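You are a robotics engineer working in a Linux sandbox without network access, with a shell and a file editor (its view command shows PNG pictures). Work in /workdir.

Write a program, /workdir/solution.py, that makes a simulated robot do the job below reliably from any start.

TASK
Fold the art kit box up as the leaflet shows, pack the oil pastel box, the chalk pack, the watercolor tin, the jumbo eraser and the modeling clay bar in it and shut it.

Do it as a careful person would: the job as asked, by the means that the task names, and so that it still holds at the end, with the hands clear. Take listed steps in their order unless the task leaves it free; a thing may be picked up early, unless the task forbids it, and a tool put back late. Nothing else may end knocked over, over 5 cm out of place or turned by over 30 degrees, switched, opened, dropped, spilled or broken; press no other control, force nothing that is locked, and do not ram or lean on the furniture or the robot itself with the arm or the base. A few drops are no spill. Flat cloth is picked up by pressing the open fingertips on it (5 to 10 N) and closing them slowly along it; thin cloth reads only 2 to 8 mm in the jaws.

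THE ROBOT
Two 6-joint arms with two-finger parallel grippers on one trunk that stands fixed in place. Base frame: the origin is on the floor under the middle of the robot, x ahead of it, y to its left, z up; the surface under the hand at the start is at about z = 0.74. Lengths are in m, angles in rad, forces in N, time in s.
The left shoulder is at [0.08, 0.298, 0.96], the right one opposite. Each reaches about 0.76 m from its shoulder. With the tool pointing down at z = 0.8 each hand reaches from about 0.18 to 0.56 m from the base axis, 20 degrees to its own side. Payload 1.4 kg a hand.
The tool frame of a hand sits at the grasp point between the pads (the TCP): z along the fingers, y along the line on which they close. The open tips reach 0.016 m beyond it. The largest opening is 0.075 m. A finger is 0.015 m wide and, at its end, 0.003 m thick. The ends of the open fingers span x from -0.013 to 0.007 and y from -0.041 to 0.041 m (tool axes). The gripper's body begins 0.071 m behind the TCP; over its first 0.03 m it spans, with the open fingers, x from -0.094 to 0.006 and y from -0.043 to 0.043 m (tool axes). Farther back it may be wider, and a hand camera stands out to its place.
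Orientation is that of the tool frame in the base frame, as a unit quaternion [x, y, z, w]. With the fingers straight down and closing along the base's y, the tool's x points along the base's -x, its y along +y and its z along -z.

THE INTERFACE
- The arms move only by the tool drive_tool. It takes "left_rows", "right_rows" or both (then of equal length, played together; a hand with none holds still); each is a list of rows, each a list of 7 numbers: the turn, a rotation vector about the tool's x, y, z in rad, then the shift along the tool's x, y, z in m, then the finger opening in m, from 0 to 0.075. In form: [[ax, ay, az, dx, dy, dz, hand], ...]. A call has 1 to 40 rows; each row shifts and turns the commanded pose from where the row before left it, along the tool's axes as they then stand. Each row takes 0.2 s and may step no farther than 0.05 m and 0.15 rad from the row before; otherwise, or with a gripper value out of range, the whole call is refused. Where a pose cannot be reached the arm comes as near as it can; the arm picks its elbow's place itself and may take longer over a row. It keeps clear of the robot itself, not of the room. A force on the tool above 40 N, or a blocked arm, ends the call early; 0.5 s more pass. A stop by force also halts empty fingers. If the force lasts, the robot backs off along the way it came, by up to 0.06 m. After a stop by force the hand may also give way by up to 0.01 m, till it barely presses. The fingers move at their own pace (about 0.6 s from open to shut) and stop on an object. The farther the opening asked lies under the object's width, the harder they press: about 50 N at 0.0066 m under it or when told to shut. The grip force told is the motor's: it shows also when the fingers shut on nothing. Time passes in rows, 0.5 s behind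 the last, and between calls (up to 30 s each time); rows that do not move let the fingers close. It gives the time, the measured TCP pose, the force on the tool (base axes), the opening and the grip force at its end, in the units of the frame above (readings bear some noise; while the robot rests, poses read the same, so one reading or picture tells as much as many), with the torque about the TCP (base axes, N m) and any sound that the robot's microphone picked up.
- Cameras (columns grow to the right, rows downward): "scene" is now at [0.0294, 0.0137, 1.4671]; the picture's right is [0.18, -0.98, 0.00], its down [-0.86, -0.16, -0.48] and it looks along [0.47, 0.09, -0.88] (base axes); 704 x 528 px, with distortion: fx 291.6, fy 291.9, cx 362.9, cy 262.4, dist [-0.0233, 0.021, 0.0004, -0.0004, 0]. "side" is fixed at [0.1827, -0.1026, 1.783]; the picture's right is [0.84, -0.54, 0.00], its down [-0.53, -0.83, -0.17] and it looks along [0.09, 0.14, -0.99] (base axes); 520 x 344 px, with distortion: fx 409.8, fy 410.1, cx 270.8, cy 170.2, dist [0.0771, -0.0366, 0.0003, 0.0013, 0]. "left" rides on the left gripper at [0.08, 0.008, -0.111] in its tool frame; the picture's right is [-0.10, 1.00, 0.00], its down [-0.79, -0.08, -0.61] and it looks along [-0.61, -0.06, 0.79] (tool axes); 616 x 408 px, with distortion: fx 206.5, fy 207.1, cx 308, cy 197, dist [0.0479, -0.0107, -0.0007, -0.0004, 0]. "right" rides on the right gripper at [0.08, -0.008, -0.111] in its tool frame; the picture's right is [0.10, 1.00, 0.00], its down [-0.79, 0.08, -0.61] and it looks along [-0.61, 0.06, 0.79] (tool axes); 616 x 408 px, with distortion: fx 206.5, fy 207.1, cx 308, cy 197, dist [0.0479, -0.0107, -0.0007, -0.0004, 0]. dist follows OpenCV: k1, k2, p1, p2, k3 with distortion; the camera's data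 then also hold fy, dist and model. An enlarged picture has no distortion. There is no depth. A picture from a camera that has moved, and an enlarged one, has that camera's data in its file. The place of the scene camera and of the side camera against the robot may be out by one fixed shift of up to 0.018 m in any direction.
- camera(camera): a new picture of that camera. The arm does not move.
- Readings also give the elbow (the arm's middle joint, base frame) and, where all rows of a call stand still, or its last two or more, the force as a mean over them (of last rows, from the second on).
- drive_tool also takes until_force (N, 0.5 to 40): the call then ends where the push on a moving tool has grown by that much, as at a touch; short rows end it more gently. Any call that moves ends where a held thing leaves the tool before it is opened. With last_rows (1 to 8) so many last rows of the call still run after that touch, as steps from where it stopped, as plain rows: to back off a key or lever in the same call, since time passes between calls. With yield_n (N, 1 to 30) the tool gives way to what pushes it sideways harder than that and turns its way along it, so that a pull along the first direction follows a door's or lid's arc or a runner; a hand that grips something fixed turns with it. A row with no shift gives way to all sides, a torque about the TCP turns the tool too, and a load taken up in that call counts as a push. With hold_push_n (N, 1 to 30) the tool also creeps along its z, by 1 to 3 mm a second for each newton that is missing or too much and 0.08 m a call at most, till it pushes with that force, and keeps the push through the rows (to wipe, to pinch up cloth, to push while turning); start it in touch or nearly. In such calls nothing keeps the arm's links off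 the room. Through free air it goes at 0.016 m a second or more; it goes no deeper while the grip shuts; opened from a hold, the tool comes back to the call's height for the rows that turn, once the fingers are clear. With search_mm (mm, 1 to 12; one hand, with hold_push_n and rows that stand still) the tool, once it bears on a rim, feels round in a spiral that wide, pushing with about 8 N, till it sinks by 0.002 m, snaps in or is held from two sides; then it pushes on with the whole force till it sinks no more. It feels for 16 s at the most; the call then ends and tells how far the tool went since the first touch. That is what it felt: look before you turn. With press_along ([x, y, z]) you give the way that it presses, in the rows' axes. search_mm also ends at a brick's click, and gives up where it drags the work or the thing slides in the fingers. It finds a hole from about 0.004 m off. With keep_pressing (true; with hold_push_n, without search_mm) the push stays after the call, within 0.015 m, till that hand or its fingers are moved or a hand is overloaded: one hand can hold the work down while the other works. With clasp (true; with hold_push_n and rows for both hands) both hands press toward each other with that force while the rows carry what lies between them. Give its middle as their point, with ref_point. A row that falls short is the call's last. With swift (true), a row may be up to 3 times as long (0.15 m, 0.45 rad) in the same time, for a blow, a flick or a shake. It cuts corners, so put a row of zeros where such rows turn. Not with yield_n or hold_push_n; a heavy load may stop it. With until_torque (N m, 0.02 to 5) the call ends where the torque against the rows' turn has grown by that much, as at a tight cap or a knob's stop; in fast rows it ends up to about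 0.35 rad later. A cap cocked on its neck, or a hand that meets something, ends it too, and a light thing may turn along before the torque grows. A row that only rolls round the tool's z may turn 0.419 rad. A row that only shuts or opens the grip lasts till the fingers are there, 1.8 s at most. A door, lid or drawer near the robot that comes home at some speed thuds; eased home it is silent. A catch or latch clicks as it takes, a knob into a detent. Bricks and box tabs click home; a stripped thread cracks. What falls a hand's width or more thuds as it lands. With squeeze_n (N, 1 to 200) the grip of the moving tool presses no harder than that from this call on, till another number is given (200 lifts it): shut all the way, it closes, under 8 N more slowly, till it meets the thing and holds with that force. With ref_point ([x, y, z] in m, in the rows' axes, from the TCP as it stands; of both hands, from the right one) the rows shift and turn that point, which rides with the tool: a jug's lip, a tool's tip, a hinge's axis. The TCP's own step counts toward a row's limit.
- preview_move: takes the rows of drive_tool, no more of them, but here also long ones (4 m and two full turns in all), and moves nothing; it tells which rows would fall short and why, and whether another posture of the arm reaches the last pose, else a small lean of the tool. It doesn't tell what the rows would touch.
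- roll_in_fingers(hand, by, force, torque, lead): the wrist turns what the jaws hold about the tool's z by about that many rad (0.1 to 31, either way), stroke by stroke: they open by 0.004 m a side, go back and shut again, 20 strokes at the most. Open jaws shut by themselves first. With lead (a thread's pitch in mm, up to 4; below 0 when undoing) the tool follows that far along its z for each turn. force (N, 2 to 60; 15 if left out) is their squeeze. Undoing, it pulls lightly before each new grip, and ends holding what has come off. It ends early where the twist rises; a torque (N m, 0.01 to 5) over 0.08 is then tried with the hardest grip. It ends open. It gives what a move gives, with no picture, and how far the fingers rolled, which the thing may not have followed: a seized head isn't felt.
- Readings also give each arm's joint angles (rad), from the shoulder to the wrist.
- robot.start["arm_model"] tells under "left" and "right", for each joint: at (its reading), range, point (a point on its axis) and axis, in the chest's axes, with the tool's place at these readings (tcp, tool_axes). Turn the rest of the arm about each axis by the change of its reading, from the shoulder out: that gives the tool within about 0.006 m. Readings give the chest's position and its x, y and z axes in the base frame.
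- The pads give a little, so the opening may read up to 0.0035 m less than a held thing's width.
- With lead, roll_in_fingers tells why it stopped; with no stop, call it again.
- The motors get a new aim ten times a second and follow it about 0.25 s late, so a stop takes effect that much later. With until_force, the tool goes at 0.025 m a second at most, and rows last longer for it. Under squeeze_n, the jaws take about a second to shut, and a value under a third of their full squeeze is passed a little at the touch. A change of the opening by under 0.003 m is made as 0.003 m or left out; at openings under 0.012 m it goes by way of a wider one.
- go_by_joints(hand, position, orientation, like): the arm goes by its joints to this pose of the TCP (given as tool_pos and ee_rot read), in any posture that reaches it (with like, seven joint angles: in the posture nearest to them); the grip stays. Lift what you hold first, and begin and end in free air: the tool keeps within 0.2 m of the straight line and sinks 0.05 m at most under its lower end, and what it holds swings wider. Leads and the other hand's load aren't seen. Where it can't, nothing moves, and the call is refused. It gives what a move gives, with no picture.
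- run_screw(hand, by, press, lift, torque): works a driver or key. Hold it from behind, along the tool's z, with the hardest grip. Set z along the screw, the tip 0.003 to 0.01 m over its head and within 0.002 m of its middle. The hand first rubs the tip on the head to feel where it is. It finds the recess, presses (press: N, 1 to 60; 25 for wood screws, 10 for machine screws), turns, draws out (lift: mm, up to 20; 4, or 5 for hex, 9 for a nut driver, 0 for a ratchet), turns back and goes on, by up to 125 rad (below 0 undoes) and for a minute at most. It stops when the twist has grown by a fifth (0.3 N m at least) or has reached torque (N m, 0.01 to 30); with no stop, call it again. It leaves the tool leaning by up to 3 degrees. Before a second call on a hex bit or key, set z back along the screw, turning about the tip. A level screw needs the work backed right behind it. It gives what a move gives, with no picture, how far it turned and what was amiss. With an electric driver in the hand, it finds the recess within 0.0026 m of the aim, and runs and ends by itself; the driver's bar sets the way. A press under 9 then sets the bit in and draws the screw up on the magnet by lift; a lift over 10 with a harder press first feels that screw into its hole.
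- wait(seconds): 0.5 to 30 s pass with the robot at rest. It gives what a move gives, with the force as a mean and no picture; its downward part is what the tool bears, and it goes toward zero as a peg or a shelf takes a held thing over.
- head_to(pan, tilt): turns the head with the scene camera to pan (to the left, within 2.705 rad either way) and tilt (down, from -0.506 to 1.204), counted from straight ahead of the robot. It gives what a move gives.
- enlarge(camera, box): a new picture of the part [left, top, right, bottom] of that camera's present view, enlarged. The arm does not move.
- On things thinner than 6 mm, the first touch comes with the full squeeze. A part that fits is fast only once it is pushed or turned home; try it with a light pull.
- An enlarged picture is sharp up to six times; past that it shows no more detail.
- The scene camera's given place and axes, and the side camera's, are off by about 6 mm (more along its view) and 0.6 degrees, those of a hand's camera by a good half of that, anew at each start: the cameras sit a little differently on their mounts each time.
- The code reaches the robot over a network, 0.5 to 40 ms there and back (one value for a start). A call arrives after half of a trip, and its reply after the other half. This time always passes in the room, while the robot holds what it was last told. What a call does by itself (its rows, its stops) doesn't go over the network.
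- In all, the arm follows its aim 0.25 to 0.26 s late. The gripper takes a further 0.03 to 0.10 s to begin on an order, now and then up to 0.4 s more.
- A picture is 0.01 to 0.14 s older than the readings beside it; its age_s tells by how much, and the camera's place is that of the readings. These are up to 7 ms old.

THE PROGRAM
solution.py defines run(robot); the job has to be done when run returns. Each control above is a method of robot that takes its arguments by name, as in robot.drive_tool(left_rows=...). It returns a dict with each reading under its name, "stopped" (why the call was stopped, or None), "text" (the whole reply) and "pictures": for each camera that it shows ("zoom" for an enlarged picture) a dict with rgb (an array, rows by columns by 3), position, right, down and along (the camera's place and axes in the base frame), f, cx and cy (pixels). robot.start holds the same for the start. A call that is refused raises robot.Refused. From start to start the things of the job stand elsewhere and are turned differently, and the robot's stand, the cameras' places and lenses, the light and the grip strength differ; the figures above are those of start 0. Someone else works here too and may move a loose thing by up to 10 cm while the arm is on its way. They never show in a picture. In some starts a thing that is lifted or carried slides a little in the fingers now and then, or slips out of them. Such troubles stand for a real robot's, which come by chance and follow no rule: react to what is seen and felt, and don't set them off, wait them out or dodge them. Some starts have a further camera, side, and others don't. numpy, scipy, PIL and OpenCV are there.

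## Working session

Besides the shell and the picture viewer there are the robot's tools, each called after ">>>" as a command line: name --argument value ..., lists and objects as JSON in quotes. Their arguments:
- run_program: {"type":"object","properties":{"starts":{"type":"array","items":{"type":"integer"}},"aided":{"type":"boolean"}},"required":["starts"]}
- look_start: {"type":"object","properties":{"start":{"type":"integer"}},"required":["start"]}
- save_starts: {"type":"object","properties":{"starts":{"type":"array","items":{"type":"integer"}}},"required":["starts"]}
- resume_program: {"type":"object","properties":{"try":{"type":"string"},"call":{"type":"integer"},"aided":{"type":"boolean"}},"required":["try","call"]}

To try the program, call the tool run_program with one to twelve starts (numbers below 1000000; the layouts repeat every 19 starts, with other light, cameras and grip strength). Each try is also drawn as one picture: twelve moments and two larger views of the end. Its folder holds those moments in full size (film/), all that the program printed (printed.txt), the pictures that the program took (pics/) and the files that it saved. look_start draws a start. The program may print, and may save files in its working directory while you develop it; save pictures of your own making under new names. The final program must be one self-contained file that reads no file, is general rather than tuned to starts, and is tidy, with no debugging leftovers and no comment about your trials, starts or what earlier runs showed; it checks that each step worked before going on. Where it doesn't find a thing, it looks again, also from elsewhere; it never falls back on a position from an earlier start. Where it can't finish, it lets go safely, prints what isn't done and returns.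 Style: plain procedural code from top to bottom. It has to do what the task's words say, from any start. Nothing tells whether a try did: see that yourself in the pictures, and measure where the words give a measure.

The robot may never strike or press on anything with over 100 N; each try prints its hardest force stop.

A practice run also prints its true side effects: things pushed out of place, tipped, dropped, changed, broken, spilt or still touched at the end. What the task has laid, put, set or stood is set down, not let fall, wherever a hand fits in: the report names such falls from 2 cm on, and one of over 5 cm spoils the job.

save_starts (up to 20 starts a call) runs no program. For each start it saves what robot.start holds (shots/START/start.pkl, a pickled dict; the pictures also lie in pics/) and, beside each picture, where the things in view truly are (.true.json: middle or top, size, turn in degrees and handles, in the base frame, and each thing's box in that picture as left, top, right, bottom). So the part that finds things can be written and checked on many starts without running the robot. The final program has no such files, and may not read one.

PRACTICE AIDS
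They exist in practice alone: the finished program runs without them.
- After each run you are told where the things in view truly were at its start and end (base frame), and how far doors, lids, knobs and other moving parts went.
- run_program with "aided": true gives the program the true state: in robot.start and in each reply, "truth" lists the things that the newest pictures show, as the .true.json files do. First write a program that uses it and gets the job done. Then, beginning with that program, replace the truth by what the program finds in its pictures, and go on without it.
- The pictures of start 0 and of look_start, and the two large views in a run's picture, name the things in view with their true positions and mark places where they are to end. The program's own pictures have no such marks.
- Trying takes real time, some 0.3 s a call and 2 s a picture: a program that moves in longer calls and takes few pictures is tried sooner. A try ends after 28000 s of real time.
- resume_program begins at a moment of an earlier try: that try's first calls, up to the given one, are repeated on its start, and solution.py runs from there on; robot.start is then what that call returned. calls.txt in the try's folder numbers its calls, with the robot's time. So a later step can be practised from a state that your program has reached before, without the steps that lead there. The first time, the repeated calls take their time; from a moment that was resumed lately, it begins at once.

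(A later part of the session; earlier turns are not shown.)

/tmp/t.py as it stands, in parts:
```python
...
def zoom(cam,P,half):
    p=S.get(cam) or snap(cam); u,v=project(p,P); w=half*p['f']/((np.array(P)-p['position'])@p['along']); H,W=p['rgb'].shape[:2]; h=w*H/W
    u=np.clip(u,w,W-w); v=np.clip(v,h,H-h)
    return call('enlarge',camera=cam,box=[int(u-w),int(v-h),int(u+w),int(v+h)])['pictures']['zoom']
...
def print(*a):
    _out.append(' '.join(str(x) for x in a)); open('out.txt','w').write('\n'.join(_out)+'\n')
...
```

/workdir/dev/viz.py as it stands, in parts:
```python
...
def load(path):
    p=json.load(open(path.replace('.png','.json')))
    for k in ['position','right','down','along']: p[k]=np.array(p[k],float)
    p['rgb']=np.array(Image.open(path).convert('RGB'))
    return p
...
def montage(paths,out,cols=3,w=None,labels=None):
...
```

```bash
cd /workdir/dev; cat hl.py vec.py steps.py f1.py b.sh o.sh
```

```text
B=pose(rz(np.radians(-7.7)),[0.394,-0.123,0.740]); B0=B.copy()
TIP=np.array([0.001,0,0.016])
U,V,Z=np.eye(3)
LAG=np.radians([0.32,0.8,0.55,0.45,0.45,0.42]); KP=np.array([80,80,80,10,10.5,10.]); FLEX=np.radians([0.05,0.05,0.06,0.4,0.4,0.4])
def tip(p,z=-Z,x=-U,y=0.0,w=0.0,f=(0,0,0)):
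    """waypoint: fingertip point (y mm off the middle) at p (box frame, mm), opening w mm, pushing with f"""
    T=tool(np.array(p,float)/1000,z,x); at=TIP+[0,y/1000,0]; T[:3,3]-=T[:3,:3]@at
    return dict(T=B@T,w=w/1000,f=B[:3,:3]@np.array(f,float),at=at)
def mix(a,b,t): return dict(T=between(a['T'],b['T'],t),**{k:a[k]+(b[k]-a[k])*t for k in ('w','f','at')})
def sync(h):
    S.setdefault('des',{})[h]=dict(T=to_true(h,S['cmd'][h]),w=S['open'][h],f=np.zeros(3),at=TIP); S.setdefault('slip',{})[h]=np.zeros(6)
def aim(h,p,q0):
    q=ik(h,p['T']); S['slip'][h]=np.clip(S['slip'][h]+(q-q0)/0.002,-1,1)
    pts,ax,M=chain(h,q); tq=np.cross(ax,(M@[*p['at'],1])[:3]-pts)@p['f']
    return fk(h,q-CAL[h]['off']-CAL[h]['comp']*grav(h,q)+LAG*S['slip'][h]+tq*(1/KP+FLEX)),q
def go(left=None,right=None,step=0.03,turn=0.125,hold=0,**kw):
    paths={h:(p if isinstance(p,list) else [p]) for h,p in (('left',left),('right',right)) if p is not None}
    for h in paths:
        if h not in S.get('des',{}): sync(h)
    n=max(len(p) for p in paths.values()); seq={h:[] for h in paths}; cur={h:S['des'][h] for h in paths}
    for i in range(n):
        tgt={h:p[min(i,len(p)-1)] for h,p in paths.items()}
        k=max(1,max(int(np.ceil(max(gap(cur[h]['T'],tgt[h]['T'])[0]/step,gap(cur[h]['T'],tgt[h]['T'])[1]/turn,np.linalg.norm(cur[h]['f']-tgt[h]['f'])/4))) for h in paths))
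        for h in paths: seq[h]+=[mix(cur[h],tgt[h],j/k) for j in range(1,k+1)]
        cur=tgt
    a={}
    for h in paths:
        q=ik(h,S['des'][h]['T']); a[h]=[]
        for p in seq[h]:
            if margin(h,p['T'])<0.02: print('   margin',len(LOG),h,ik(h,p['T']),(np.linalg.inv(B)@p['T'])[:3,3]); raise Abort()
            C,q=aim(h,p,q); a[h].append((C,p['w']))
        S['des'][h]=seq[h][-1]
    r=drive(**a,step=0.0495,turn=0.149,hold=hold,**kw)
    if r['stopped'] or 'out of reach' in r['text']:
        for h in HANDS: sync(h)
    return r
def load(h):
    dq=ik(h,S['cmd'][h])-joints(S['r'],h)-LAG*S['slip'][h]; return dq*KP
def true_now(h):
    q=ik(h,read(S['r'],h)); return fk(h,q+CAL[h]['off']+CAL[h]['comp']*grav(h,q)-FLEX*load(h))
def where(h): return (np.linalg.inv(B)@true_now(h)@[*S['des'][h]['at'],1])[:3]*1000
def now(n): return S['truth'][n]['now']
def boxpose():
    t=S['truth']['art kit box']; return pose(rz(np.radians(t['yaw']-180)),[*t['centre'][:2],0.740])
def relocate():
    """box frame from the truth of the parts (more exact than the rounded yaw)"""
    ends={'right side':(-111.2,0),'left side':(111.2,0),'front wall':(0,91.6),'back wall':(0,-91.6)}
    T={t['name'].replace('art kit box ',''):t for t in LOG[-1]['r'].get('truth') or []}
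    a=[np.arctan2(-T[n]['axis'][0],T[n]['axis'][1]) if n=='right side' else np.arctan2(T[n]['axis'][1],T[n]['axis'][0]) for n in ('right side','front wall') if n in T]
    P=boxpose(); a0=np.arctan2(P[1,0],P[0,0]); B[:]=pose(rz(np.mean([a0]+a)),P[:3,3])
def st(tag,hands=HANDS):
    r=S['r']; s=f"{len(LOG)-1} {tag}"
    for h in hands:
        d=S['des'][h]; c=(np.linalg.inv(B)@d['T']@[*d['at'],1])[:3]*1000
        s+=f" | {h[0]} {np.round(where(h),1)} e{np.round(where(h)-c)} F{np.round(B[:3,:3].T@r[h+'_force'])} w{r[h+'_gripper_width']*1000:.0f}"
    T={t['name'].replace('art kit box ',''):t for t in LOG[-1]['r'].get('truth') or []}; b=T.get('art kit box')
    if b: s+=f" box {np.round((np.linalg.inv(B)@[*b['centre'],1])[:3]*1000)} {b['yaw']:.0f} {b['tilt']}"
    print(s.replace('.]',']').replace('. ',' '),' '.join(f"{''.join(w[0] for w in n.split())}={t['now']:.1f}" for n,t in T.items() if abs(t.get('now',0))>0.25))
def W(p): return (B@[*(np.array(p)/1000),1])[:3]
def dirv(a,d,up=Z): a=np.radians(a); return np.cos(a)*np.array(d,float)+np.sin(a)*np.array(up,float)
def park(h,w=0): return dict(T=PARK[h],w=w/1000,f=np.zeros(3),at=TIP)
def torque(th,length): return length/176*(0.04+0.7*np.radians(th-0.65*max(th-18,0)))
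def vrot(axis,a):
    c,s=np.cos(a),np.sin(a); R=np.zeros(np.shape(a)+(3,3)); i,j=(axis+1)%3,(axis+2)%3
    R[...,axis,axis]=1; R[...,i,i]=c; R[...,j,j]=c; R[...,i,j]=-s; R[...,j,i]=s
    return R
def vik(h,T):
    s=SIGN[h]; R=T[...,:3,:3]; w=T[...,:3,3]-R@[0.044,0,0.1663]-BASE[h]
    a1=np.arctan2(w[...,1],w[...,0]); M=vrot(2,-a1)@R
    a5=-np.arcsin(np.clip(M[...,1,2],-1,1)); pit=np.arctan2(M[...,0,2],M[...,2,2])%(2*np.pi); a6=np.arctan2(M[...,1,0],M[...,1,1])
    r=np.hypot(w[...,0],w[...,1])-0.02-0.074*np.sin(pit); z=w[...,2]-0.074*np.cos(pit)
    L1=0.264; L2=np.hypot(0.245,0.06); off=np.arctan2(0.06,0.245)
    b=np.arccos(np.clip((r*r+z*z-L1*L1-L2*L2)/(2*L1*L2),-1,1)); q2=np.arctan2(r,z)-np.arctan2(L2*np.sin(b),L1+L2*np.cos(b)); q3=b+off
    return np.stack([s[0]*a1,q2,q3,pit-q2-q3,s[4]*a5+np.pi/2,s[5]*a6],-1)
def vmargin(h,T):
    q=vik(h,T); return np.minimum(np.minimum(q-LO,HI-q).min(-1),(q[...,2]-0.39)*0.5)
ALL=np.r_[BALLS,BALLS[BALLS[:,5]>0]]; FLIP=np.r_[np.ones(len(BALLS)),-np.ones(len(ALL)-len(BALLS))]; RAD=ALL[:,4]/1000
def vballs(h,T,w):
    q=vik(h,T); R3=vrot(2,SIGN[h][0]*q[...,0])@vrot(1,q[...,1]+q[...,2]); R4=R3@vrot(1,q[...,3])
    wr=T[...,:3,3]-T[...,:3,:3]@[0.044,0,0.1663]-R4@[0,0,0.074]; el=wr-R3@[-0.06,0,0.245]
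    c=np.broadcast_to(ALL[:,1:4]/1000,T.shape[:-2]+(len(ALL),3)).copy(); c[...,1]=(c[...,1]+(ALL[:,5]==2)*np.asarray(w)[...,None]/2)*FLIP
    k=ALL[:,0].astype(int); R=np.stack([T[...,:3,:3],R4,R3],-3)[...,k,:,:]; o=np.stack([T[...,:3,3],wr,el],-2)[...,k,:]
    return (R@c[...,None])[...,0]+o
def vbody(c):
    dx=c[...,0]-0.160; dz=c[...,2]-0.869
    return (np.where((dx>0)&(dz>0),np.hypot(dx,dz),np.maximum(dx,dz))-RAD).min(-1)
def vgap(a,b):
    """a: (n,k,3), b: (m,k,3) -> (n,) least gap to any of b"""
    from scipy.spatial.distance import cdist
    d=cdist(a.reshape(-1,3),b.reshape(-1,3))-np.tile(RAD,len(b))
    return (d.min(1).reshape(len(a),-1)-RAD).min(1)+0.008
def other(h): return 'left' if h=='right' else 'right'
def room(h,path):
    T=np.array([p['T'] for p in path]); c=vballs(h,T,np.array([p['w'] for p in path])); return vmargin(h,T).min(),vbody(c).min()
def best_hold(h,spots,work,strut=-Z,w=0,tilts=(0,7,14,21,28),want=0.02):
    """tool axes and spot (box frame) that keep clear of the other hand's path"""
    cand=[]
    for p in spots:
        for t in tilts:
            for az in (range(0,360,30) if t else [0]):
                z=dirv(t,-Z,-rz(np.radians(az))@U)
                for ro in range(0,360,20): cand.append((p,z,rz(np.radians(ro))@U,t))
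    T=np.array([tip(p,z,x,w=w)['T'] for p,z,x,t in cand]); m=vmargin(h,T); ok=np.where(m>0.12)[0]
    c=vballs(h,T[ok],np.full(len(ok),w/1000)); b=vballs(other(h),np.array([p['T'] for p in work]),np.array([p['w'] for p in work]))
    low=(c[...,2]-RAD-0.74)[:,ALL[:,3]!=4].min(-1)
    S['strut']=B[:3,:3]@strut; lever=np.linalg.norm(np.cross(T[ok,:3,:3]@[0.045,0,0.1823],S['strut']),axis=1)
    g=np.minimum(vbody(c),vgap(c,b)); s=np.minimum(g,want)-0.3*lever+0.02*np.minimum(m[ok],0.3)-0.00005*np.array([np.hypot(*cand[i][0][:2]) for i in ok])-(low<0.01)
    i=np.argmax(s); p,z,x,t=cand[ok[i]]; print('hold',h,p,'tilt',t,z.round(2),x.round(2),'gap',g[i].round(3),'margin',m[ok[i]].round(2),'lever',lever[i].round(3))
    return lambda dz=0,f=(0,0,0): tip(np.array(p)+dz*Z,z,x,w=w,f=f)
def pad(h,p,n,f=(0,0,0),lean=6,side=5,yaw=0,w=75):
    """pad of the outer finger (outward normal n) at p"""
    own=V if h=='left' else -V
    t=rz(np.radians(yaw)); n=t@n; own=t@own
    z=dirv(lean,dirv(side,-Z,-own),-n); x=np.cross(z,dirv(lean,n,dirv(side,-Z,-own))); x*=np.sign(x@own)
    y=np.sign(np.cross(z,x)@n)*w/2
    return tip(p,z=z,x=x,y=y,w=w,f=f)
def raw(h): return (np.linalg.inv(B)@to_true(h,read(S['r'],h))@[*S['des'][h]['at'],1])[:3]*1000
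def bp():
    P=boxpose(); return f"box {P[0,3]:.3f} {P[1,3]:.3f} {np.degrees(np.arctan2(P[1,0],P[0,0])):.0f}"
def drag(x,y,a,press=5):
    A=B.copy(); G=pose(rz(np.radians(a)),[x,y,0.74])
    spot={'left':[-20,120,3],'right':[0,-200,3]}
    def at(t,dz=0,f=0):
        B[:]=between(A,G,t); r={h:tip(np.array(spot[h])+dz*Z,dirv(15,-Z,-V if h=='left' else V),dirv(45,-U,V if h=='left' else -V),f=-f*Z) for h in HANDS}; B[:]=A; return r
    go(**at(0,80)); go(**at(0,10)); go(**at(0,0,press),step=0.005)
    go(**at(1,0,press),step=0.008,turn=0.03); st('dragged'); go(**at(1,0,0),step=0.005); go(**at(1,60)); snap('side'); relocate(); print(bp())
def press_old(h,n=18):
    r=call('drive_tool',**{h+'_rows':[[0,0,0,0,0,0,S['open'][h]]]*15},hold_push_n=n,keep_pressing=True,press_along=[float(a) for a in S['cmd'][h][:3,:3].T@S['strut']])
    if r['stopped']: print('press',r['stopped']); raise Abort()
def jump(h,p):
    """absolute move in free air"""
    if h not in S.get('des',{}): sync(h)
    q0=ik(h,to_true(h,read(S['r'],h))); C,q=aim(h,p,q0)
    call('go_by_joints',hand=h,position=[float(a) for a in C[:3,3]],orientation=[float(a) for a in Rot.from_matrix(C[:3,:3]).as_quat()],like=[float(a) for a in np.insert(ik(h,C),2,0)])
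    S['cmd'][h]=C; S['des'][h]=dict(p,w=S['open'][h])
def unpress(h,p):
    up=S['cmd'][h][:3,:3].T@S['strut']*-0.025
    call('drive_tool',**{h+'_rows':[[0,0,0,*map(float,up),S['open'][h]]]*3}); print('unpress',raw(h).round(1)); jump(h,p)
def felt(h):
    """force that the tip exerts (box frame), from the joints' deflection"""
    q=joints(S['r'],h); prev=[e for e in LOG[:-1] if 'left_tool_pos' in e['r']][-1]['r']; mv=q-joints(prev,h)
    s=np.where(abs(mv)>0.003,np.sign(mv),0); tau=KP*(ik(h,S['cmd'][h])-q-LAG*s); pts,ax,T=chain(h,q)
    J=np.cross(ax,(T@[*S['des'][h]['at'],1])[:3]-pts); Wt=1/(KP*LAG*np.where(s==0,1,0.25))
    return B[:3,:3].T@np.linalg.lstsq(J*Wt[:,None],tau*Wt,rcond=None)[0]

def loaded(h,p):
    """the pose that is commanded for waypoint p"""
    q=ik(h,p['T']); pts,ax,M=chain(h,q); tq=np.cross(ax,(M@[*p['at'],1])[:3]-pts)@p['f']
    return dict(p,T=fk(h,q+tq*(1/KP+FLEX)))
L=52.6; ZT={'left':0,'right':-3.5}
def look():
    snap('side'); relocate()
def put(h,H,n=18):
    go(**{h:H(8)}); go(**{h:H(-1+ZT[h])},step=0.0025); go(**{h:H(ZT[h],-n*Z)})
def both(h,a,b=None,**k):
    return go(**{h:a},**({other(h):b} if b is not None else {}),**k)
def fold_side(h,n,v1,v2,Y=-12):
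    g=other(h); zt=ZT[h]; at=lambda d,z,v=v1: n*(111.2+d)+v*V+(z+zt)*Z
    R=lambda p,f=(0,0,0): pad(h,p,n,f=f,side=8,yaw=Y)
    Q=lambda d,z,f=(0,0,0),w=75: pad(h,at(d,z,v2),n,f=f,side=20,lean=4,w=w)
    edge=lambda th,k=1: R(at(0,0)+L*dirv(th,n),k*(-10.5*dirv(th,n)+min(1+th/3.5,5.5)*dirv(th+90,n)))
    stroke=[Q(L-2,5,-2*n),Q(L-2,6,-5*n),Q(40,22,-5*n+Z),Q(20,28,-5*n,60),Q(0,28,-5*n,30),Q(-24,26,-4.5*n-2.5*Z,20)]
    H=best_hold(g,[(-n[0]*u,-np.sign(v2)*k,3) for u in (0,15,30) for k in (0,20,40)],[loaded(h,p) for p in [edge(0),edge(40)]+stroke])
    both(h,R(at(L+8,70)),H(70)); both(h,R(at(L+8,12)),H(12)); put(g,H,20); both(h,R(at(L+8,-1.5)),step=0.003)
    both(h,[R(at(L+3,-1),-2*Z),R(at(L,-1),-2*Z-10*n)],[H(ZT[g],-20*Z),H(ZT[g],-20*Z+3*n)]); st('push')
    both(h,[edge(t) for t in (6,12,18,24,30,36,42)]); st('lift')
    both(h,[edge(30,0.5),edge(20,0),R(at(L+8,14)),Q(L+8,10),Q(L+8,5)],[H(ZT[g],-20*Z+1.5*n),H(ZT[g],-18*Z)]); st('off')
    both(h,stroke[:3]); st('45'); both(h,stroke[3:]); st('135')
    both(h,[Q(-10,30,-2*n,20),Q(12,32,w=45),Q(28,40,w=45),Q(28,80,w=45)]); both(g,[H(ZT[g]),H(70)]); st('end'); look(); print(bp())
def start(resumed=True):
    call('head_to',pan=-0.2,tilt=1.15); snap('side'); relocate()
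    for h in HANDS:
        sync(h)
        if resumed: jump(h,S['des'][h])
def main():
    start(False)
    go(park('left',0),park('right',75)); look()
    fold_side('right',U,-25,-60)
    go(park('left',75),park('right',0))
    fold_side('left',-U,25,60,-5)
    go(park('left',0),park('right',0)); snap('scene'); st('done')
#!/bin/bash
cd /workdir; e=$1; shift; dev/build.sh dev/guard.py dev/cal9.py dev/hl.py dev/vec.py dev/steps.py dev/$e.py; python3 dev/mock.py 9 "$@"
#!/bin/bash
cd /workdir; d=$(ls -dt runs/*|head -1); echo $d; cut -c1-${1:-230} $d/out.txt
```

```bash
cd /workdir; cat dev/mock.py dev/build.sh dev/viz.py dev/fitcam.py dev/armfit.py; ls start0/pics; ls shots/9 shots/9/pics; python3 -c "
import json
print(json.dumps(json.load(open('shots/9/pics/000_scene.true.json')))[:5000])"
```

```text
"""dry run: perfect tracking, reports joint-limit trouble"""
import sys, pickle, runpy, os, json, glob; sys.path.insert(0,'/workdir/dev')
from kin import *
exec(open('/workdir/dev/guard.py').read())
class Refused(Exception): pass
class Mock:
    Refused=Refused
    def __init__(s,start):
        s.start=start; s.r={k:v for k,v in start.items() if k!='pictures'}; s.T={h:read(start,h) for h in SIGN}; s.n=0; s.t=0
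    def reply(s,**k):
        s.n+=1; r=dict(s.r); r['time']=round(s.t,1); r['text']=''; r['stopped']=None; r['pictures']={}
        for h in SIGN:
            r[h+'_tool_pos']=list(s.T[h][:3,3]); r[h+'_ee_rot']=list(Rot.from_matrix(s.T[h][:3,:3]).as_quat()); q=ik(h,s.T[h])
            if q is not None: r[h+'_joint angles']=list(np.insert(q,2,0))
        r.update(k); return r
    def drive_tool(s,left_rows=None,right_rows=None,**k):
        bad={}
        for i in range(len(left_rows or right_rows)):
            for h,rows in (('left',left_rows),('right',right_rows)):
                if not rows: continue
                a=rows[i]; s.T[h]=s.T[h]@pose(Rot.from_rotvec(a[:3]).as_matrix(),a[3:6]); s.r[h+'_gripper_width']=a[6]
                if margin(h,s.T[h])<0.005: bad[h+' LIMIT']=(ik(h,s.T[h]),s.T[h][:3,3])
                elif body_gap(h,s.T[h],a[6])<0.006: bad[h+' BODY']=min(bad.get(h+' BODY',1),round(body_gap(h,s.T[h],a[6]),3))
            if all(ik(h,s.T[h]) is not None for h in SIGN):
                g=arm_gap(s.T['left'],s.r['left_gripper_width'],s.T['right'],s.r['right_gripper_width'])
                if g<0.008: bad['ARMS']=min(bad.get('ARMS',1),round(g,3))
        if bad: sys.stdout.write(f'call {s.n+1} {bad}\n')
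        s.t+=0.2*len(left_rows or right_rows)+0.5
        return s.reply()
    def go_by_joints(s,hand,position,orientation,**k):
        s.T[hand]=pose(Rot.from_quat(orientation).as_matrix(),position); return s.reply()
    def camera(s,camera): return s.reply(pictures={camera:s.start['pictures'][camera]})
    def enlarge(s,camera,box): return s.reply(pictures={'zoom':s.start['pictures'][camera]})
    def preview_move(s,**k): return {'text':''}
    def head_to(s,**k): return s.reply()
    def wait(s,**k): return s.reply()
if __name__=='__main__':
    st=pickle.load(open(f'/workdir/shots/{sys.argv[1]}/start.pkl','rb'))
    st['truth']=[t for f in glob.glob(f'/workdir/shots/*/pics/*.true.json')+glob.glob(f'/workdir/shots/{sys.argv[1]}/pics/*.true.json') for t in json.load(open(f))['things']]
    if len(sys.argv)>3:
        log=pickle.load(open(sys.argv[2]+'/log.pkl','rb')); st.update([e for e in log[:int(sys.argv[3])+1] if 'left_tool_pos' in e['r']][-1]['r'])
    os.makedirs('/tmp/mock',exist_ok=True); os.chdir('/tmp/mock'); m=Mock(st)
    runpy.run_path('/workdir/solution.py')['run'](m); print('mock ok',m.n,'calls',round(m.t),'s'); os.system('grep -E \'margin|hold\' out.txt | head -20')
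#!/bin/bash
cd /workdir; cat dev/kin.py dev/lib.py "$@" > solution.py; python3 -m py_compile solution.py
import json, numpy as np, cv2, pickle, glob
from PIL import Image
def load(path):
    p=json.load(open(path.replace('.png','.json')))
    for k in ['position','right','down','along']: p[k]=np.array(p[k],float)
    p['rgb']=np.array(Image.open(path).convert('RGB'))
    return p
def project(p,P):
    d=np.asarray(P,float)-p['position']
    z=d@p['along']; x=d@p['right']/z; y=d@p['down']/z
    if 'dist' in p:
        k1,k2,p1,p2,k3=p['dist']; r2=x*x+y*y; s=1+k1*r2+k2*r2*r2+k3*r2**3
        x,y=x*s+2*p1*x*y+p2*(r2+2*x*x), y*s+p1*(r2+2*y*y)+2*p2*x*y
    return np.stack([p['cx']+p['f']*x,p['cy']+p.get('fy',p['f'])*y],-1)
def montage(paths,out,cols=3,w=None,labels=None):
    ims=[Image.open(q).convert('RGB') if isinstance(q,str) else Image.fromarray(q) for q in paths]
    if w: ims=[im.resize((w,int(im.height*w/im.width)),Image.LANCZOS) for im in ims]
    W=max(i.width for i in ims); H=max(i.height for i in ims)
    M=Image.new('RGB',(W*cols,H*((len(ims)+cols-1)//cols)))
    from PIL import ImageDraw
    for j,im in enumerate(ims):
        d=ImageDraw.Draw(im); t=labels[j] if labels else (paths[j].split('/')[-1] if isinstance(paths[j],str) else '')
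        d.rectangle([0,0,7*len(t),12],fill='black'); d.text((2,0),t,fill='yellow')
        M.paste(im,((j%cols)*W,(j//cols)*H))
    M.save(out)
import sys; sys.path.insert(0,'/workdir/dev')
from viz import *; from kin import *
from scipy.optimize import least_squares
from scipy.ndimage import map_coordinates, gaussian_filter
HALF=np.array([(0,201),(44,201),(45.5,204),(76.5,204),(78,201),(105.5,201),(108.5,151.1),(108.5,144.7),(112,144.7),(112,91.6),
 None or (np.nan,np.nan),(114.5,92),(114.5,147),(152,147),(162.5,127),(162.5,88.2),(164.5,88.2),(164.5,-88.2),(162.5,-88.2),(162.5,-127),(152,-147),(114.5,-147),(114.5,-92),
 (np.nan,np.nan),(107,-151),(117,-154),(127,-161),(139,-177),(151.5,-200),(151.5,-293),(107,-310),(107,-317.5),(102,-317.5),(90.5,-362),(0,-362)])/1000
def outline(step=0.006):
    P=[];N=[];K=[]
    for k,(a,b) in enumerate(zip(HALF[:-1],HALF[1:])):
        L=np.linalg.norm(b-a)
        if not L>0.008 or k in (11,21): continue
        n=int(L/step); t=(b-a)/L
        for s in (np.arange(n)+0.5)/n:
            for m in (1,-1):
                P.append((a+s*(b-a))*[m,1]); N.append(np.array([-t[1],t[0]])*[m,1]); K.append(k)
    return np.array(P),np.array(N),np.array(K)
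def camT(p): return pose(Rot.from_matrix(np.column_stack([p['right'],p['down'],p['along']])).as_matrix(),p['position'])
def withT(p,T): return {**p,'right':T[:3,0],'down':T[:3,1],'along':T[:3,2],'position':T[:3,3]}
def nudge(x,T,c): 
    R=Rot.from_rotvec(x[:3]).as_matrix(); return pose(R,c+x[3:]-R@c)@T
def fit(p,B,T0=None,coarse=True,mask=None):
    P,N,K=outline(); g=cv2.GaussianBlur(np.log(p['rgb'].astype(np.float32).mean(2)+20),(0,0),0.8); H,W=g.shape
    P3=(B@np.c_[P,np.full(len(P),0.003),np.ones(len(P))].T).T[:,:3]; N3=np.c_[N,np.zeros(len(P))]@B[:3,:3].T
    T=camT(p) if T0 is None else T0
    see=np.einsum('ij,ij->i',N3,T[:3,3]-P3)>0
    def pr(T):
        q=withT(p,T); a=project(q,P3); t=project(q,P3+0.001*np.cross([0,0,1],N3))-a; b=project(q,P3+0.001*N3)-a
        n=np.c_[t[:,1],-t[:,0]]; n/=np.linalg.norm(n,axis=1)[:,None]; n*=np.sign((n*b).sum(1))[:,None]
        d=(P3-T[:3,3])@T[:3,:3]
        ok=(d[:,2]>0.03)&(np.abs(d[:,0]/d[:,2])<1.6)&(np.abs(d[:,1]/d[:,2])<1.2)&(a[:,0]>5)&(a[:,0]<W-5)&(a[:,1]>5)&(a[:,1]<H-5)
        if mask is not None: ok&=~mask[np.clip(a[:,1],0,H-1).astype(int),np.clip(a[:,0],0,W-1).astype(int)]
        return a,n,ok
    def samp(im,a): return map_coordinates(im,[a[...,1]-0.5,a[...,0]-0.5],order=1,mode='nearest')
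    if coarse:
        g2=cv2.GaussianBlur(g,(0,0),2.0); best=(-1e9,T)
        for az in np.radians([-4,-2,0,2,4]):
            for ax in np.radians(np.arange(-7,7.1,1)):
                for ay in np.radians(np.arange(-7,7.1,1)):
                    T1=T@pose(Rot.from_rotvec([ax,ay,az]).as_matrix(),[0,0,0]); a,n,ok=pr(T1)
                    s=np.clip(samp(g2,a-3*n)-samp(g2,a+3*n),-0.1,0.4)[ok].sum()
                    if s>best[0]: best=(s,T1)
        T=best[1]
    for rad in ([14,10,7,4,3,2.5] if coarse else [12,8,5,3,2.5]):
        a,n,ok=pr(T); s=np.arange(-rad-1,rad+1.01,0.25)
        prof=samp(np.exp(g),a[:,None]+s[None,:,None]*n[:,None]); d=(prof[:,:-4]-prof[:,4:]); s=s[2:-2]
        dl=d/(prof[:,:-4]+prof[:,4:])*2
        j=(d*np.exp(-0.5*(s/rad)**2)).argmax(1); i=np.arange(len(j)); ok&=(dl[i,j]>0.06)&(j>0)&(j<len(s)-1)
        jj=np.clip(j,1,len(s)-2); off=0.5*(d[i,jj-1]-d[i,jj+1])/(d[i,jj-1]-2*d[i,jj]+d[i,jj+1]-1e-9)
        m=a+(s[j]+0.25*np.clip(off,-1,1))[:,None]*n
        Q=P3-np.outer(see,[0,0,SIDE])
        def res(x): return ((project(withT(p,nudge(x,T,T[:3,3])),Q[ok])-m[ok])*n[ok]).sum(1)
        sol=least_squares(res,np.zeros(6),loss='cauchy',f_scale=max(0.4,rad/6)); r=res(sol.x); T=nudge(sol.x,T,T[:3,3])
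    cov=np.linalg.inv(sol.jac.T@sol.jac+1e-9*np.eye(6))*0.3**2
    return T,dict(ok=ok,r=r,m=m,K=K,see=see,cov=cov,P=P)
SIDE=0.0
def handmask(h):
    m=np.zeros((408,616),np.uint8)
    poly=np.array([(262,168),(245,172),(150,262),(148,300),(200,408),(440,408),(448,290),(425,235),(366,180),(352,180),(356,295),(255,290)])
    if h=='left': poly=poly*[-1,1]+[616,0]
    cv2.fillPoly(m,[poly.astype(np.int32)],1); return cv2.dilate(m,np.ones((13,13)))>0
def draw(p,T,B,inf):
    im=cv2.resize(p['rgb'],None,fx=2,fy=2,interpolation=cv2.INTER_CUBIC); P=inf['P']
    a=project(withT(p,T),(B@np.c_[P,np.full(len(P),0.003),np.ones(len(P))].T).T[:,:3])
    for q,o in zip(a,inf['ok']):
        if np.abs(q).max()<3000: cv2.circle(im,(int(q[0]*2),int(q[1]*2)),1,(0,255,0) if o else (255,0,0),-1)
    return im
def trueframe(log):
    T={}
    for e in log:
        for t in e['r'].get('truth') or []: T[t['name'].replace('art kit box ','')]=t
    ref={'art kit box':(0,0),'lid':(0,-231.2),'front wall':(0,118.1),'back wall':(0,-118.2),'inner wall':(0,177.3),'right side':(-137.9,0),'left side':(137.9,0),'left front ear':(137.9,117.5),'right front ear':(-137.9,117.5),'left back ear':(137.9,-117.5),'right back ear':(-137.9,-117.5),'lid flap':(0,-339.7),'wall top':(0,147.9)}
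    a=np.array([ref[k] for k in ref if k in T])/1000; b=np.array([T[k]['centre'][:2] for k in ref if k in T])
    za=(a-a.mean(0))@[1,1j]; zb=(b-b.mean(0))@[1,1j]; ang=np.angle((zb*za.conj()).sum()); R=rz(ang)
    return pose(R,[*(b.mean(0)-R[:2,:2]@a.mean(0)),0.74])
if __name__=='__main__':
    np.set_printoptions(precision=2,suppress=True,linewidth=200)
    for run in sys.argv[1:]:
        log=pickle.load(open(run+'/log.pkl','rb')); B=trueframe(log)
        files=sorted(f for f in glob.glob(run+'/pics/*.png') if '000_' not in f); ents=[e for e in log if e['name'] in('camera','enlarge')]
        out=[]; ims=[]; last=None; k=0
        for i,e in enumerate(log):
            if 'left_tool_pos' in e['r']: last=e['r']
            if e['name'] not in ('camera','enlarge'): continue
            f=files[k]; k+=1; p=load(f); h=f.split('_')[-1][:-4]
            T,inf=fit(p,B,mask=handmask(h) if h in SIGN else None,coarse=h!='zoom'); T0=camT(p)
            print(h[0],inf['ok'].sum(),(np.abs(inf['r'])<1).sum(),np.round(np.median(np.abs(inf['r'])),2),(T[:3,3]-T0[:3,3])*1000,np.degrees(Rot.from_matrix(T[:3,:3]@T0[:3,:3].T).as_rotvec()),np.sqrt(np.diag(inf['cov']))[3:]*1000)
            out.append(dict(h=h,T=T,T0=T0,r=last,cov=inf['cov'],inf=inf,i=i,f=f)); ims.append(draw(p,T,B,inf))
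        pickle.dump(out,open(run+'/fits.pkl','wb')); montage(ims[1:5],'/tmp/a.png',2,w=900)
import sys; sys.path.insert(0,'/workdir/dev')
from fitcam import *
np.set_printoptions(precision=2,suppress=True,linewidth=200)
def grav(h,q):
    pts,ax,T=chain(h,q)
    ms=[(1.24,(pts[1]+pts[2])/2,2),(0.85,(pts[2]+pts[3])/2,3),(0.46,(pts[3]+pts[4])/2,4),(0.35,pts[4],5),(0.65,(T@[-0.044,0,-0.09,1])[:3],6)]
    return np.array([sum(m*np.cross(c-pts[j],[0,0,-9.81])@ax[j] for m,c,k in ms if j<k) for j in range(6)])
def model(h,x,e,use):
    q=joints(e['r'],h); g=grav(h,q)
    dq=x[:6]+x[12:18]*g*use[0]+x[18:24]*np.tanh(g/0.2)*use[1]+use[2]*x[24:30]*e['dir']+use[3]*(x[30:36]*np.sin(q)+x[36:42]*np.cos(q))
    X=np.linalg.inv(read(e['r'],h))@e['T0']
    return fk(h,q+dq)@np.linalg.inv(fk(h,q))@read(e['r'],h)@pose(Rot.from_rotvec(x[6:9]).as_matrix(),x[9:12])@X
if __name__=='__main__':
  for run in sys.argv[1:]:
    F=pickle.load(open(run+'/fits2.pkl','rb')); log=pickle.load(open(run+'/log.pkl','rb'))
    for h in SIGN:
        E=[e for e in F if e['h']==h]
        for e in E:
            d=ik(h,log[e['i']]['cmd'][h])-joints(e['r'],h); e['dir']=np.tanh(d/0.003)
        for use in [(1,0,0,0),(1,0,1,0),(1,0,1,1)]:
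            def errs(x):
                o=[]
                for e in E:
                    M=model(h,x,e,use); o.append(np.r_[Rot.from_matrix(M[:3,:3]@e['T'][:3,:3].T).as_rotvec(),M[:3,3]-e['T'][:3,3]])
                return np.array(o)
            Ls=[np.linalg.inv(np.linalg.cholesky(e['cov']*2+np.diag([0.001]*3+[0.0003]*3)**2)) for e in E]
            pr=np.r_[[0.04]*6,[0.007]*3,[0.004]*3,[0.02]*6,[0.02]*6,[0.02]*6,[0.02]*12]
            sol=least_squares(lambda x:np.r_[np.concatenate([L@r for L,r in zip(Ls,errs(x))]),x/pr],np.zeros(42)); x=sol.x; r=errs(x)
            print(run[-7:],h,use,'cost',round(sol.cost),'rms deg',np.degrees(r[:,:3].std(0)),'mm',r[:,3:].std(0)*1000)
            if use==(1,0,1,0): print('      off',np.degrees(x[:6]),'he',np.degrees(x[6:9]),x[9:12]*1000,'comp',np.degrees(x[12:18]),np.degrees(x[18:24] if use[1] else x[24:30]))
000_left.json
000_left.png
000_right.json
000_right.png
000_scene.json
000_scene.png
000_side.json
000_side.png
shots/9:
pics
start.pkl

shots/9/pics:
000_left.json
000_left.png
000_left.true.json
000_right.json
000_right.png
000_right.true.json
000_scene.json
000_scene.png
000_scene.true.json
000_side.json
000_side.png
000_side.true.json
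{"time_s": 0.0, "things": [{"name": "art kit box", "centre": [0.394, -0.123, 0.741], "size": [0.223, 0.183, 0.003], "yaw": 172.0, "tilt": 0, "foot_top_z": [0.74, 0.743], "box": [364, 205, 449, 295]}, {"name": "oil pastel box", "centre": [0.494, 0.243, 0.754], "size": [0.09, 0.05, 0.018], "yaw": -76.0, "tilt": 0, "foot_top_z": [0.745, 0.763], "box": [231, 194, 274, 224]}, {"name": "art kit box inside", "top": [0.394, -0.125, 0.743], "size": [0.196, 0.146], "yaw": 172.0}, {"name": "chalk pack", "centre": [0.416, 0.239, 0.755], "size": [0.085, 0.044, 0.021], "yaw": -80.0, "tilt": 0, "foot_top_z": [0.745, 0.766], "box": [230, 224, 271, 251]}, {"name": "watercolor tin", "centre": [0.347, 0.213, 0.753], "size": [0.1, 0.04, 0.017], "yaw": -76.0, "tilt": 0, "foot_top_z": [0.745, 0.762], "box": [235, 251, 283, 279]}, {"name": "jumbo eraser", "centre": [0.281, 0.212, 0.754], "size": [0.062, 0.026, 0.018], "yaw": -80.0, "tilt": 0, "foot_top_z": [0.745, 0.763], "box": [241, 284, 272, 302]}, {"name": "modeling clay bar", "centre": [0.227, 0.188, 0.755], "size": [0.075, 0.028, 0.02], "yaw": -76.0, "tilt": 0, "foot_top_z": [0.745, 0.765], "box": [245, 305, 285, 328]}, {"name": "art kit box right side", "centre": [0.257, -0.105, 0.741], "moves": "turns", "axis": [0.13, 0.99, 0.0], "pivot": [0.284, -0.108, 0.741], "now": 0.0, "shut_open": [90.0, 0.0], "box": [362, 286, 447, 319]}, {"name": "art kit box right front ear", "centre": [0.273, 0.012, 0.741], "handles": [[0.28, 0.034, 0.741]], "moves": "turns", "axis": [0.99, -0.13, 0.0], "pivot": [0.268, -0.017, 0.741], "now": -0.0, "shut_open": [90.0, 0.0], "box": [336, 285, 365, 309]}, {"name": "art kit box front wall", "centre": [0.41, -0.006, 0.741], "moves": "turns", "axis": [0.99, -0.13, 0.0], "pivot": [0.406, -0.032, 0.741], "now": -0.0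, "shut_open": [90.0, 0.0], "box": [339, 212, 370, 287]}, {"name": "art kit box wall top", "centre": [0.414, 0.024, 0.741], "moves": "turns", "axis": [0.99, -0.13, 0.0], "pivot": [0.413, 0.02, 0.741], "now": -0.0, "shut_open": [90.0, 0.0], "box": [336, 248, 345, 283]}, {"name": "supplies mat", "centre": [0.366, 0.223, 0.742], "size": [0.14, 0.34, 0.005], "yaw": -78.0, "tilt": 0, "foot_top_z": [0.74, 0.745], "box": [222, 193, 299, 337]}, {"name": "art kit box right back ear", "centre": [0.242, -0.221, 0.741], "handles": [[0.243, -0.244, 0.741]], "moves": "turns", "axis": [-0.99, 0.13, 0.0], "pivot": [0.245, -0.192, 0.741], "now": 0.0, "shut_open": [90.0, 0.0], "box": [446, 296, 475, 320]}, {"name": "art kit box inner wall", "centre": [0.418, 0.053, 0.741], "handles": [[0.42, 0.071, 0.741]], "moves": "turns", "axis": [0.99, -0.13, 0.0], "pivot": [0.414, 0.027, 0.741], "now": -0.0, "shut_open": [90.0, 0.0], "box": [314, 199, 342, 282]}, {"name": "art kit box back wall", "centre": [0.378, -0.24, 0.741], "moves": "turns", "axis": [-0.99, 0.13, 0.0], "pivot": [0.382, -0.214, 0.741], "now": -0.0, "shut_open": [90.0, 0.0], "box": [448, 208, 473, 298]}, {"name": "art kit box left front ear", "centre": [0.546, -0.025, 0.741], "handles": [[0.539, -0.001, 0.741]], "moves": "turns", "axis": [0.99, -0.13, 0.0], "pivot": [0.543, -0.054, 0.741], "now": -0.0, "shut_open": [90.0, 0.0]}]}
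```

View /workdir/shots/9/pics/000_scene.png

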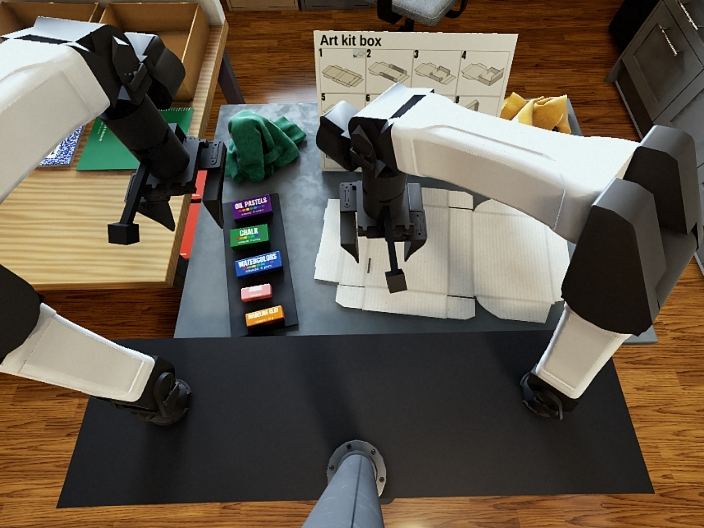

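```bash
cd /workdir; ls runs; ls runs/001*/pics runs/002*/pics | head -40; ls runs/031_start9 runs/031_start9/pics; cat runs/028_start9/out.txt | cut -c1-220; python3 - <<'E'
import json,glob
T={}
for f in glob.glob('/workdir/shots/9/pics/*.true.json')+glob.glob('/workdir/shots/3/pics/*.true.json'):
    for t in json.load(open(f))['things']: T.setdefault(t['name'],t)
for n,t in T.items(): print(n,{k:v for k,v in t.items() if k not in('name','box')})
E
```

```text
002_start9
003_start9
004_start2
004_start7
004_start9
005_start9
006_start9
007_start9
008_start9
009_start9
010_start9
011_start9
012_start9
013_start9
014_start9
015_start9
016_start9
017_start9
018_start9
019_start9
020_start9
021_start9
022_start9
023_start9
024_start9
025_start9
026_start9
027_start9
028_start9
029_start9
030_start9
031_start9
runs/002_start9/pics:
000_left.json
000_left.png
000_right.json
000_right.png
000_scene.json
000_scene.png
000_side.json
000_side.png
003_scene.json
003_scene.png
004_zoom.json
004_zoom.png
005_zoom.json
005_zoom.png
006_zoom.json
006_zoom.png
007_zoom.json
007_zoom.png
008_zoom.json
008_zoom.png
009_zoom.json
009_zoom.png
010_zoom.json
010_zoom.png
011_zoom.json
011_zoom.png
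runs/031_start9:
calls.txt
film
film.png
log.pkl
out.txt
pics
printed.txt
solution.py

runs/031_start9/pics:
000_left.json
000_left.png
000_right.json
000_right.png
000_scene.json
000_scene.png
000_side.json
000_side.png
002_side.json
002_side.png
005_side.json
005_side.png
hold left (-80, -40, 3) tilt 14 [ 0.12 -0.21 -0.97] [0.5  0.87 0.  ] gap 0.018 margin 0.42 lever 0.003
8 hold | l [-70.3 -47.4   3.2] e[10 -7  0] F[-8  6 20] w0 | r [173.3 -50.2  -4 ] e[ 1 -0  0] F[-1 -0  3] w75 box [ 8 -7  1] 173 0 
9 push [167.  -50.8  -4.2] [-11.9   0.1   0.4] 0.0 M -0.01 box 0.401 -0.131 -7
10 8 [166.4 -51.    1.6] [-13.2   0.    3.3] 6.2 M 0.222 box 0.401 -0.131 -7
11 16 [165.2 -51.3   9.2] [-13.9   0.4   3.8] 14.5 M 0.352 box 0.401 -0.131 -7
12 24 [163.2 -51.3  14.6] [-13.9   0.3   1.8] 21.1 M 0.318 box 0.401 -0.131 -7
13 32 [157.  -51.7  26.3] [-13.6   0.4  -0.9] 35.7 M 0.336 box 0.401 -0.131 -7
14 40 [146.  -52.4  37.7] [-12.4   0.1  -4.3] 53.6 M 0.334 box 0.401 -0.131 -7
16 off [173.2 -52.7   0. ] [ 0.3  0.6 -2.6] 20.6 M -0.161 box 0.404 -0.134 -7
17 25 [136.9 -52.3  27. ] [-10.   -0.5  -6.2] 68.5 M 0.125 box 0.405 -0.135 -7
18 35 [112.2 -54.3  23.4] [-6.4 -0.5 -3.9] 110.5 M 0.155 box 0.405 -0.135 -7
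19 45 [107.2 -54.5  22.2] [-6.3 -0.1 -0.9] 122.3 M 0.152 box 0.405 -0.135 -7
20 60 [ 99.3 -55.2  24.6] [-6.2 -0.   1.7] 132.3 M 0.143 box 0.405 -0.135 -7
21 off [166.7 -50.9   0.9] [-0.7  0.   1.4] 66.7 M 0.08 box 0.405 -0.135 -7
22 60 [122.7 -56.8  15.4] [-9.5  0.1  6.8] 79.9 M 0.239 box 0.407 -0.138 -7
23 60 [122.5 -57.3  16.3] [-9.6  1.   6.9] 79.8 M 0.25 box 0.407 -0.138 -7
   ! stopped in row 3 (left hand): the force on the tool passed its limit at 40 N (the readings are from after the stop); the commanded pose is now the measured one ['stopped in row 3 (left hand): the force on the tool p
24 off [ 98.6 -56.7  18.6] [-0.4  0.5  0.5] 71.6 M 0.003 box 0.404 -0.137 -7
25 45 [ 56.5 -63.9  27.3] [ 0.8 -0.4 -1.8] 70.2 M 0.078 box 0.327 -0.132 -7
26 60 [ 42.9 -63.5  28.5] [ 0.9 -0.4  0.2] 69.2 M -0.041 box 0.312 -0.130 -7
27 75 [ 36.  -62.5  33.8] [ 0.5 -0.3 -0.1] 73.4 M -0.011 box 0.306 -0.129 -7
28 90 [  1.  -66.1  41.7] [-1.1 -0.1 -1.2] 92.9 M 0.174 box 0.285 -0.127 -9
art kit box {'centre': [0.394, -0.123, 0.741], 'size': [0.223, 0.183, 0.003], 'yaw': 172.0, 'tilt': 0, 'foot_top_z': [0.74, 0.743]}
oil pastel box {'centre': [0.494, 0.243, 0.754], 'size': [0.09, 0.05, 0.018], 'yaw': -76.0, 'tilt': 0, 'foot_top_z': [0.745, 0.763]}
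art kit box inside {'top': [0.394, -0.125, 0.743], 'size': [0.196, 0.146], 'yaw': 172.0}
chalk pack {'centre': [0.416, 0.239, 0.755], 'size': [0.085, 0.044, 0.021], 'yaw': -80.0, 'tilt': 0, 'foot_top_z': [0.745, 0.766]}
watercolor tin {'centre': [0.347, 0.213, 0.753], 'size': [0.1, 0.04, 0.017], 'yaw': -76.0, 'tilt': 0, 'foot_top_z': [0.745, 0.762]}
jumbo eraser {'centre': [0.281, 0.212, 0.754], 'size': [0.062, 0.026, 0.018], 'yaw': -80.0, 'tilt': 0, 'foot_top_z': [0.745, 0.763]}
modeling clay bar {'centre': [0.227, 0.188, 0.755], 'size': [0.075, 0.028, 0.02], 'yaw': -76.0, 'tilt': 0, 'foot_top_z': [0.745, 0.765]}
art kit box right side {'centre': [0.257, -0.105, 0.741], 'moves': 'turns', 'axis': [0.13, 0.99, 0.0], 'pivot': [0.284, -0.108, 0.741], 'now': 0.0, 'shut_open': [90.0, 0.0]}
art kit box right front ear {'centre': [0.273, 0.012, 0.741], 'handles': [[0.28, 0.034, 0.741]], 'moves': 'turns', 'axis': [0.99, -0.13, 0.0], 'pivot': [0.268, -0.017, 0.741], 'now': -0.0, 'shut_open': [90.0, 0.0]}
art kit box front wall {'centre': [0.41, -0.006, 0.741], 'moves': 'turns', 'axis': [0.99, -0.13, 0.0], 'pivot': [0.406, -0.032, 0.741], 'now': -0.0, 'shut_open': [90.0, 0.0]}
art kit box wall top {'centre': [0.414, 0.024, 0.741], 'moves': 'turns', 'axis': [0.99, -0.13, 0.0], 'pivot': [0.413, 0.02, 0.741], 'now': -0.0, 'shut_open': [90.0, 0.0]}
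supplies mat {'centre': [0.366, 0.223, 0.742], 'size': [0.14, 0.34, 0.005], 'yaw': -78.0, 'tilt': 0, 'foot_top_z': [0.74, 0.745]}
art kit box right back ear {'centre': [0.242, -0.221, 0.741], 'handles': [[0.243, -0.244, 0.741]], 'moves': 'turns', 'axis': [-0.99, 0.13, 0.0], 'pivot': [0.245, -0.192, 0.741], 'now': 0.0, 'shut_open': [90.0, 0.0]}
art kit box inner wall {'centre': [0.418, 0.053, 0.741], 'handles': [[0.42, 0.071, 0.741]], 'moves': 'turns', 'axis': [0.99, -0.13, 0.0], 'pivot': [0.414, 0.027, 0.741], 'now': -0.0, 'shut_open': [90.0, 0.0]}
art kit box back wall {'centre': [0.378, -0.24, 0.741], 'moves': 'turns', 'axis': [-0.99, 0.13, 0.0], 'pivot': [0.382, -0.214, 0.741], 'now': -0.0, 'shut_open': [90.0, 0.0]}
art kit box left front ear {'centre': [0.546, -0.025, 0.741], 'handles': [[0.539, -0.001, 0.741]], 'moves': 'turns', 'axis': [0.99, -0.13, 0.0], 'pivot': [0.543, -0.054, 0.741], 'now': -0.0, 'shut_open': [90.0, 0.0]}
art kit box right lid wing {'centre': [0.298, -0.305, 0.741], 'handles': [[0.28, -0.313, 0.741]], 'moves': 'turns', 'axis': [0.24, 0.97, 0.0], 'pivot': [0.319, -0.306, 0.741], 'now': 0.0, 'shut_open': [90.0, 0.0]}ls: cannot access 'runs/001*/pics': No such file or directory
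```

```bash
cd /workdir; python3 - <<'E'
import sys; sys.path.insert(0,'dev')
from viz import *
import glob
fs=sorted(glob.glob('runs/002_start9/pics/*zoom.png')); print(fs)
montage(fs[:6],'/tmp/a.png',3,w=600)
E
```

```text
['runs/002_start9/pics/004_zoom.png', 'runs/002_start9/pics/005_zoom.png', 'runs/002_start9/pics/006_zoom.png', 'runs/002_start9/pics/007_zoom.png', 'runs/002_start9/pics/008_zoom.png', 'runs/002_start9/pics/009_zoom.png', 'runs/002_start9/pics/010_zoom.png', 'runs/002_start9/pics/011_zoom.png']
```

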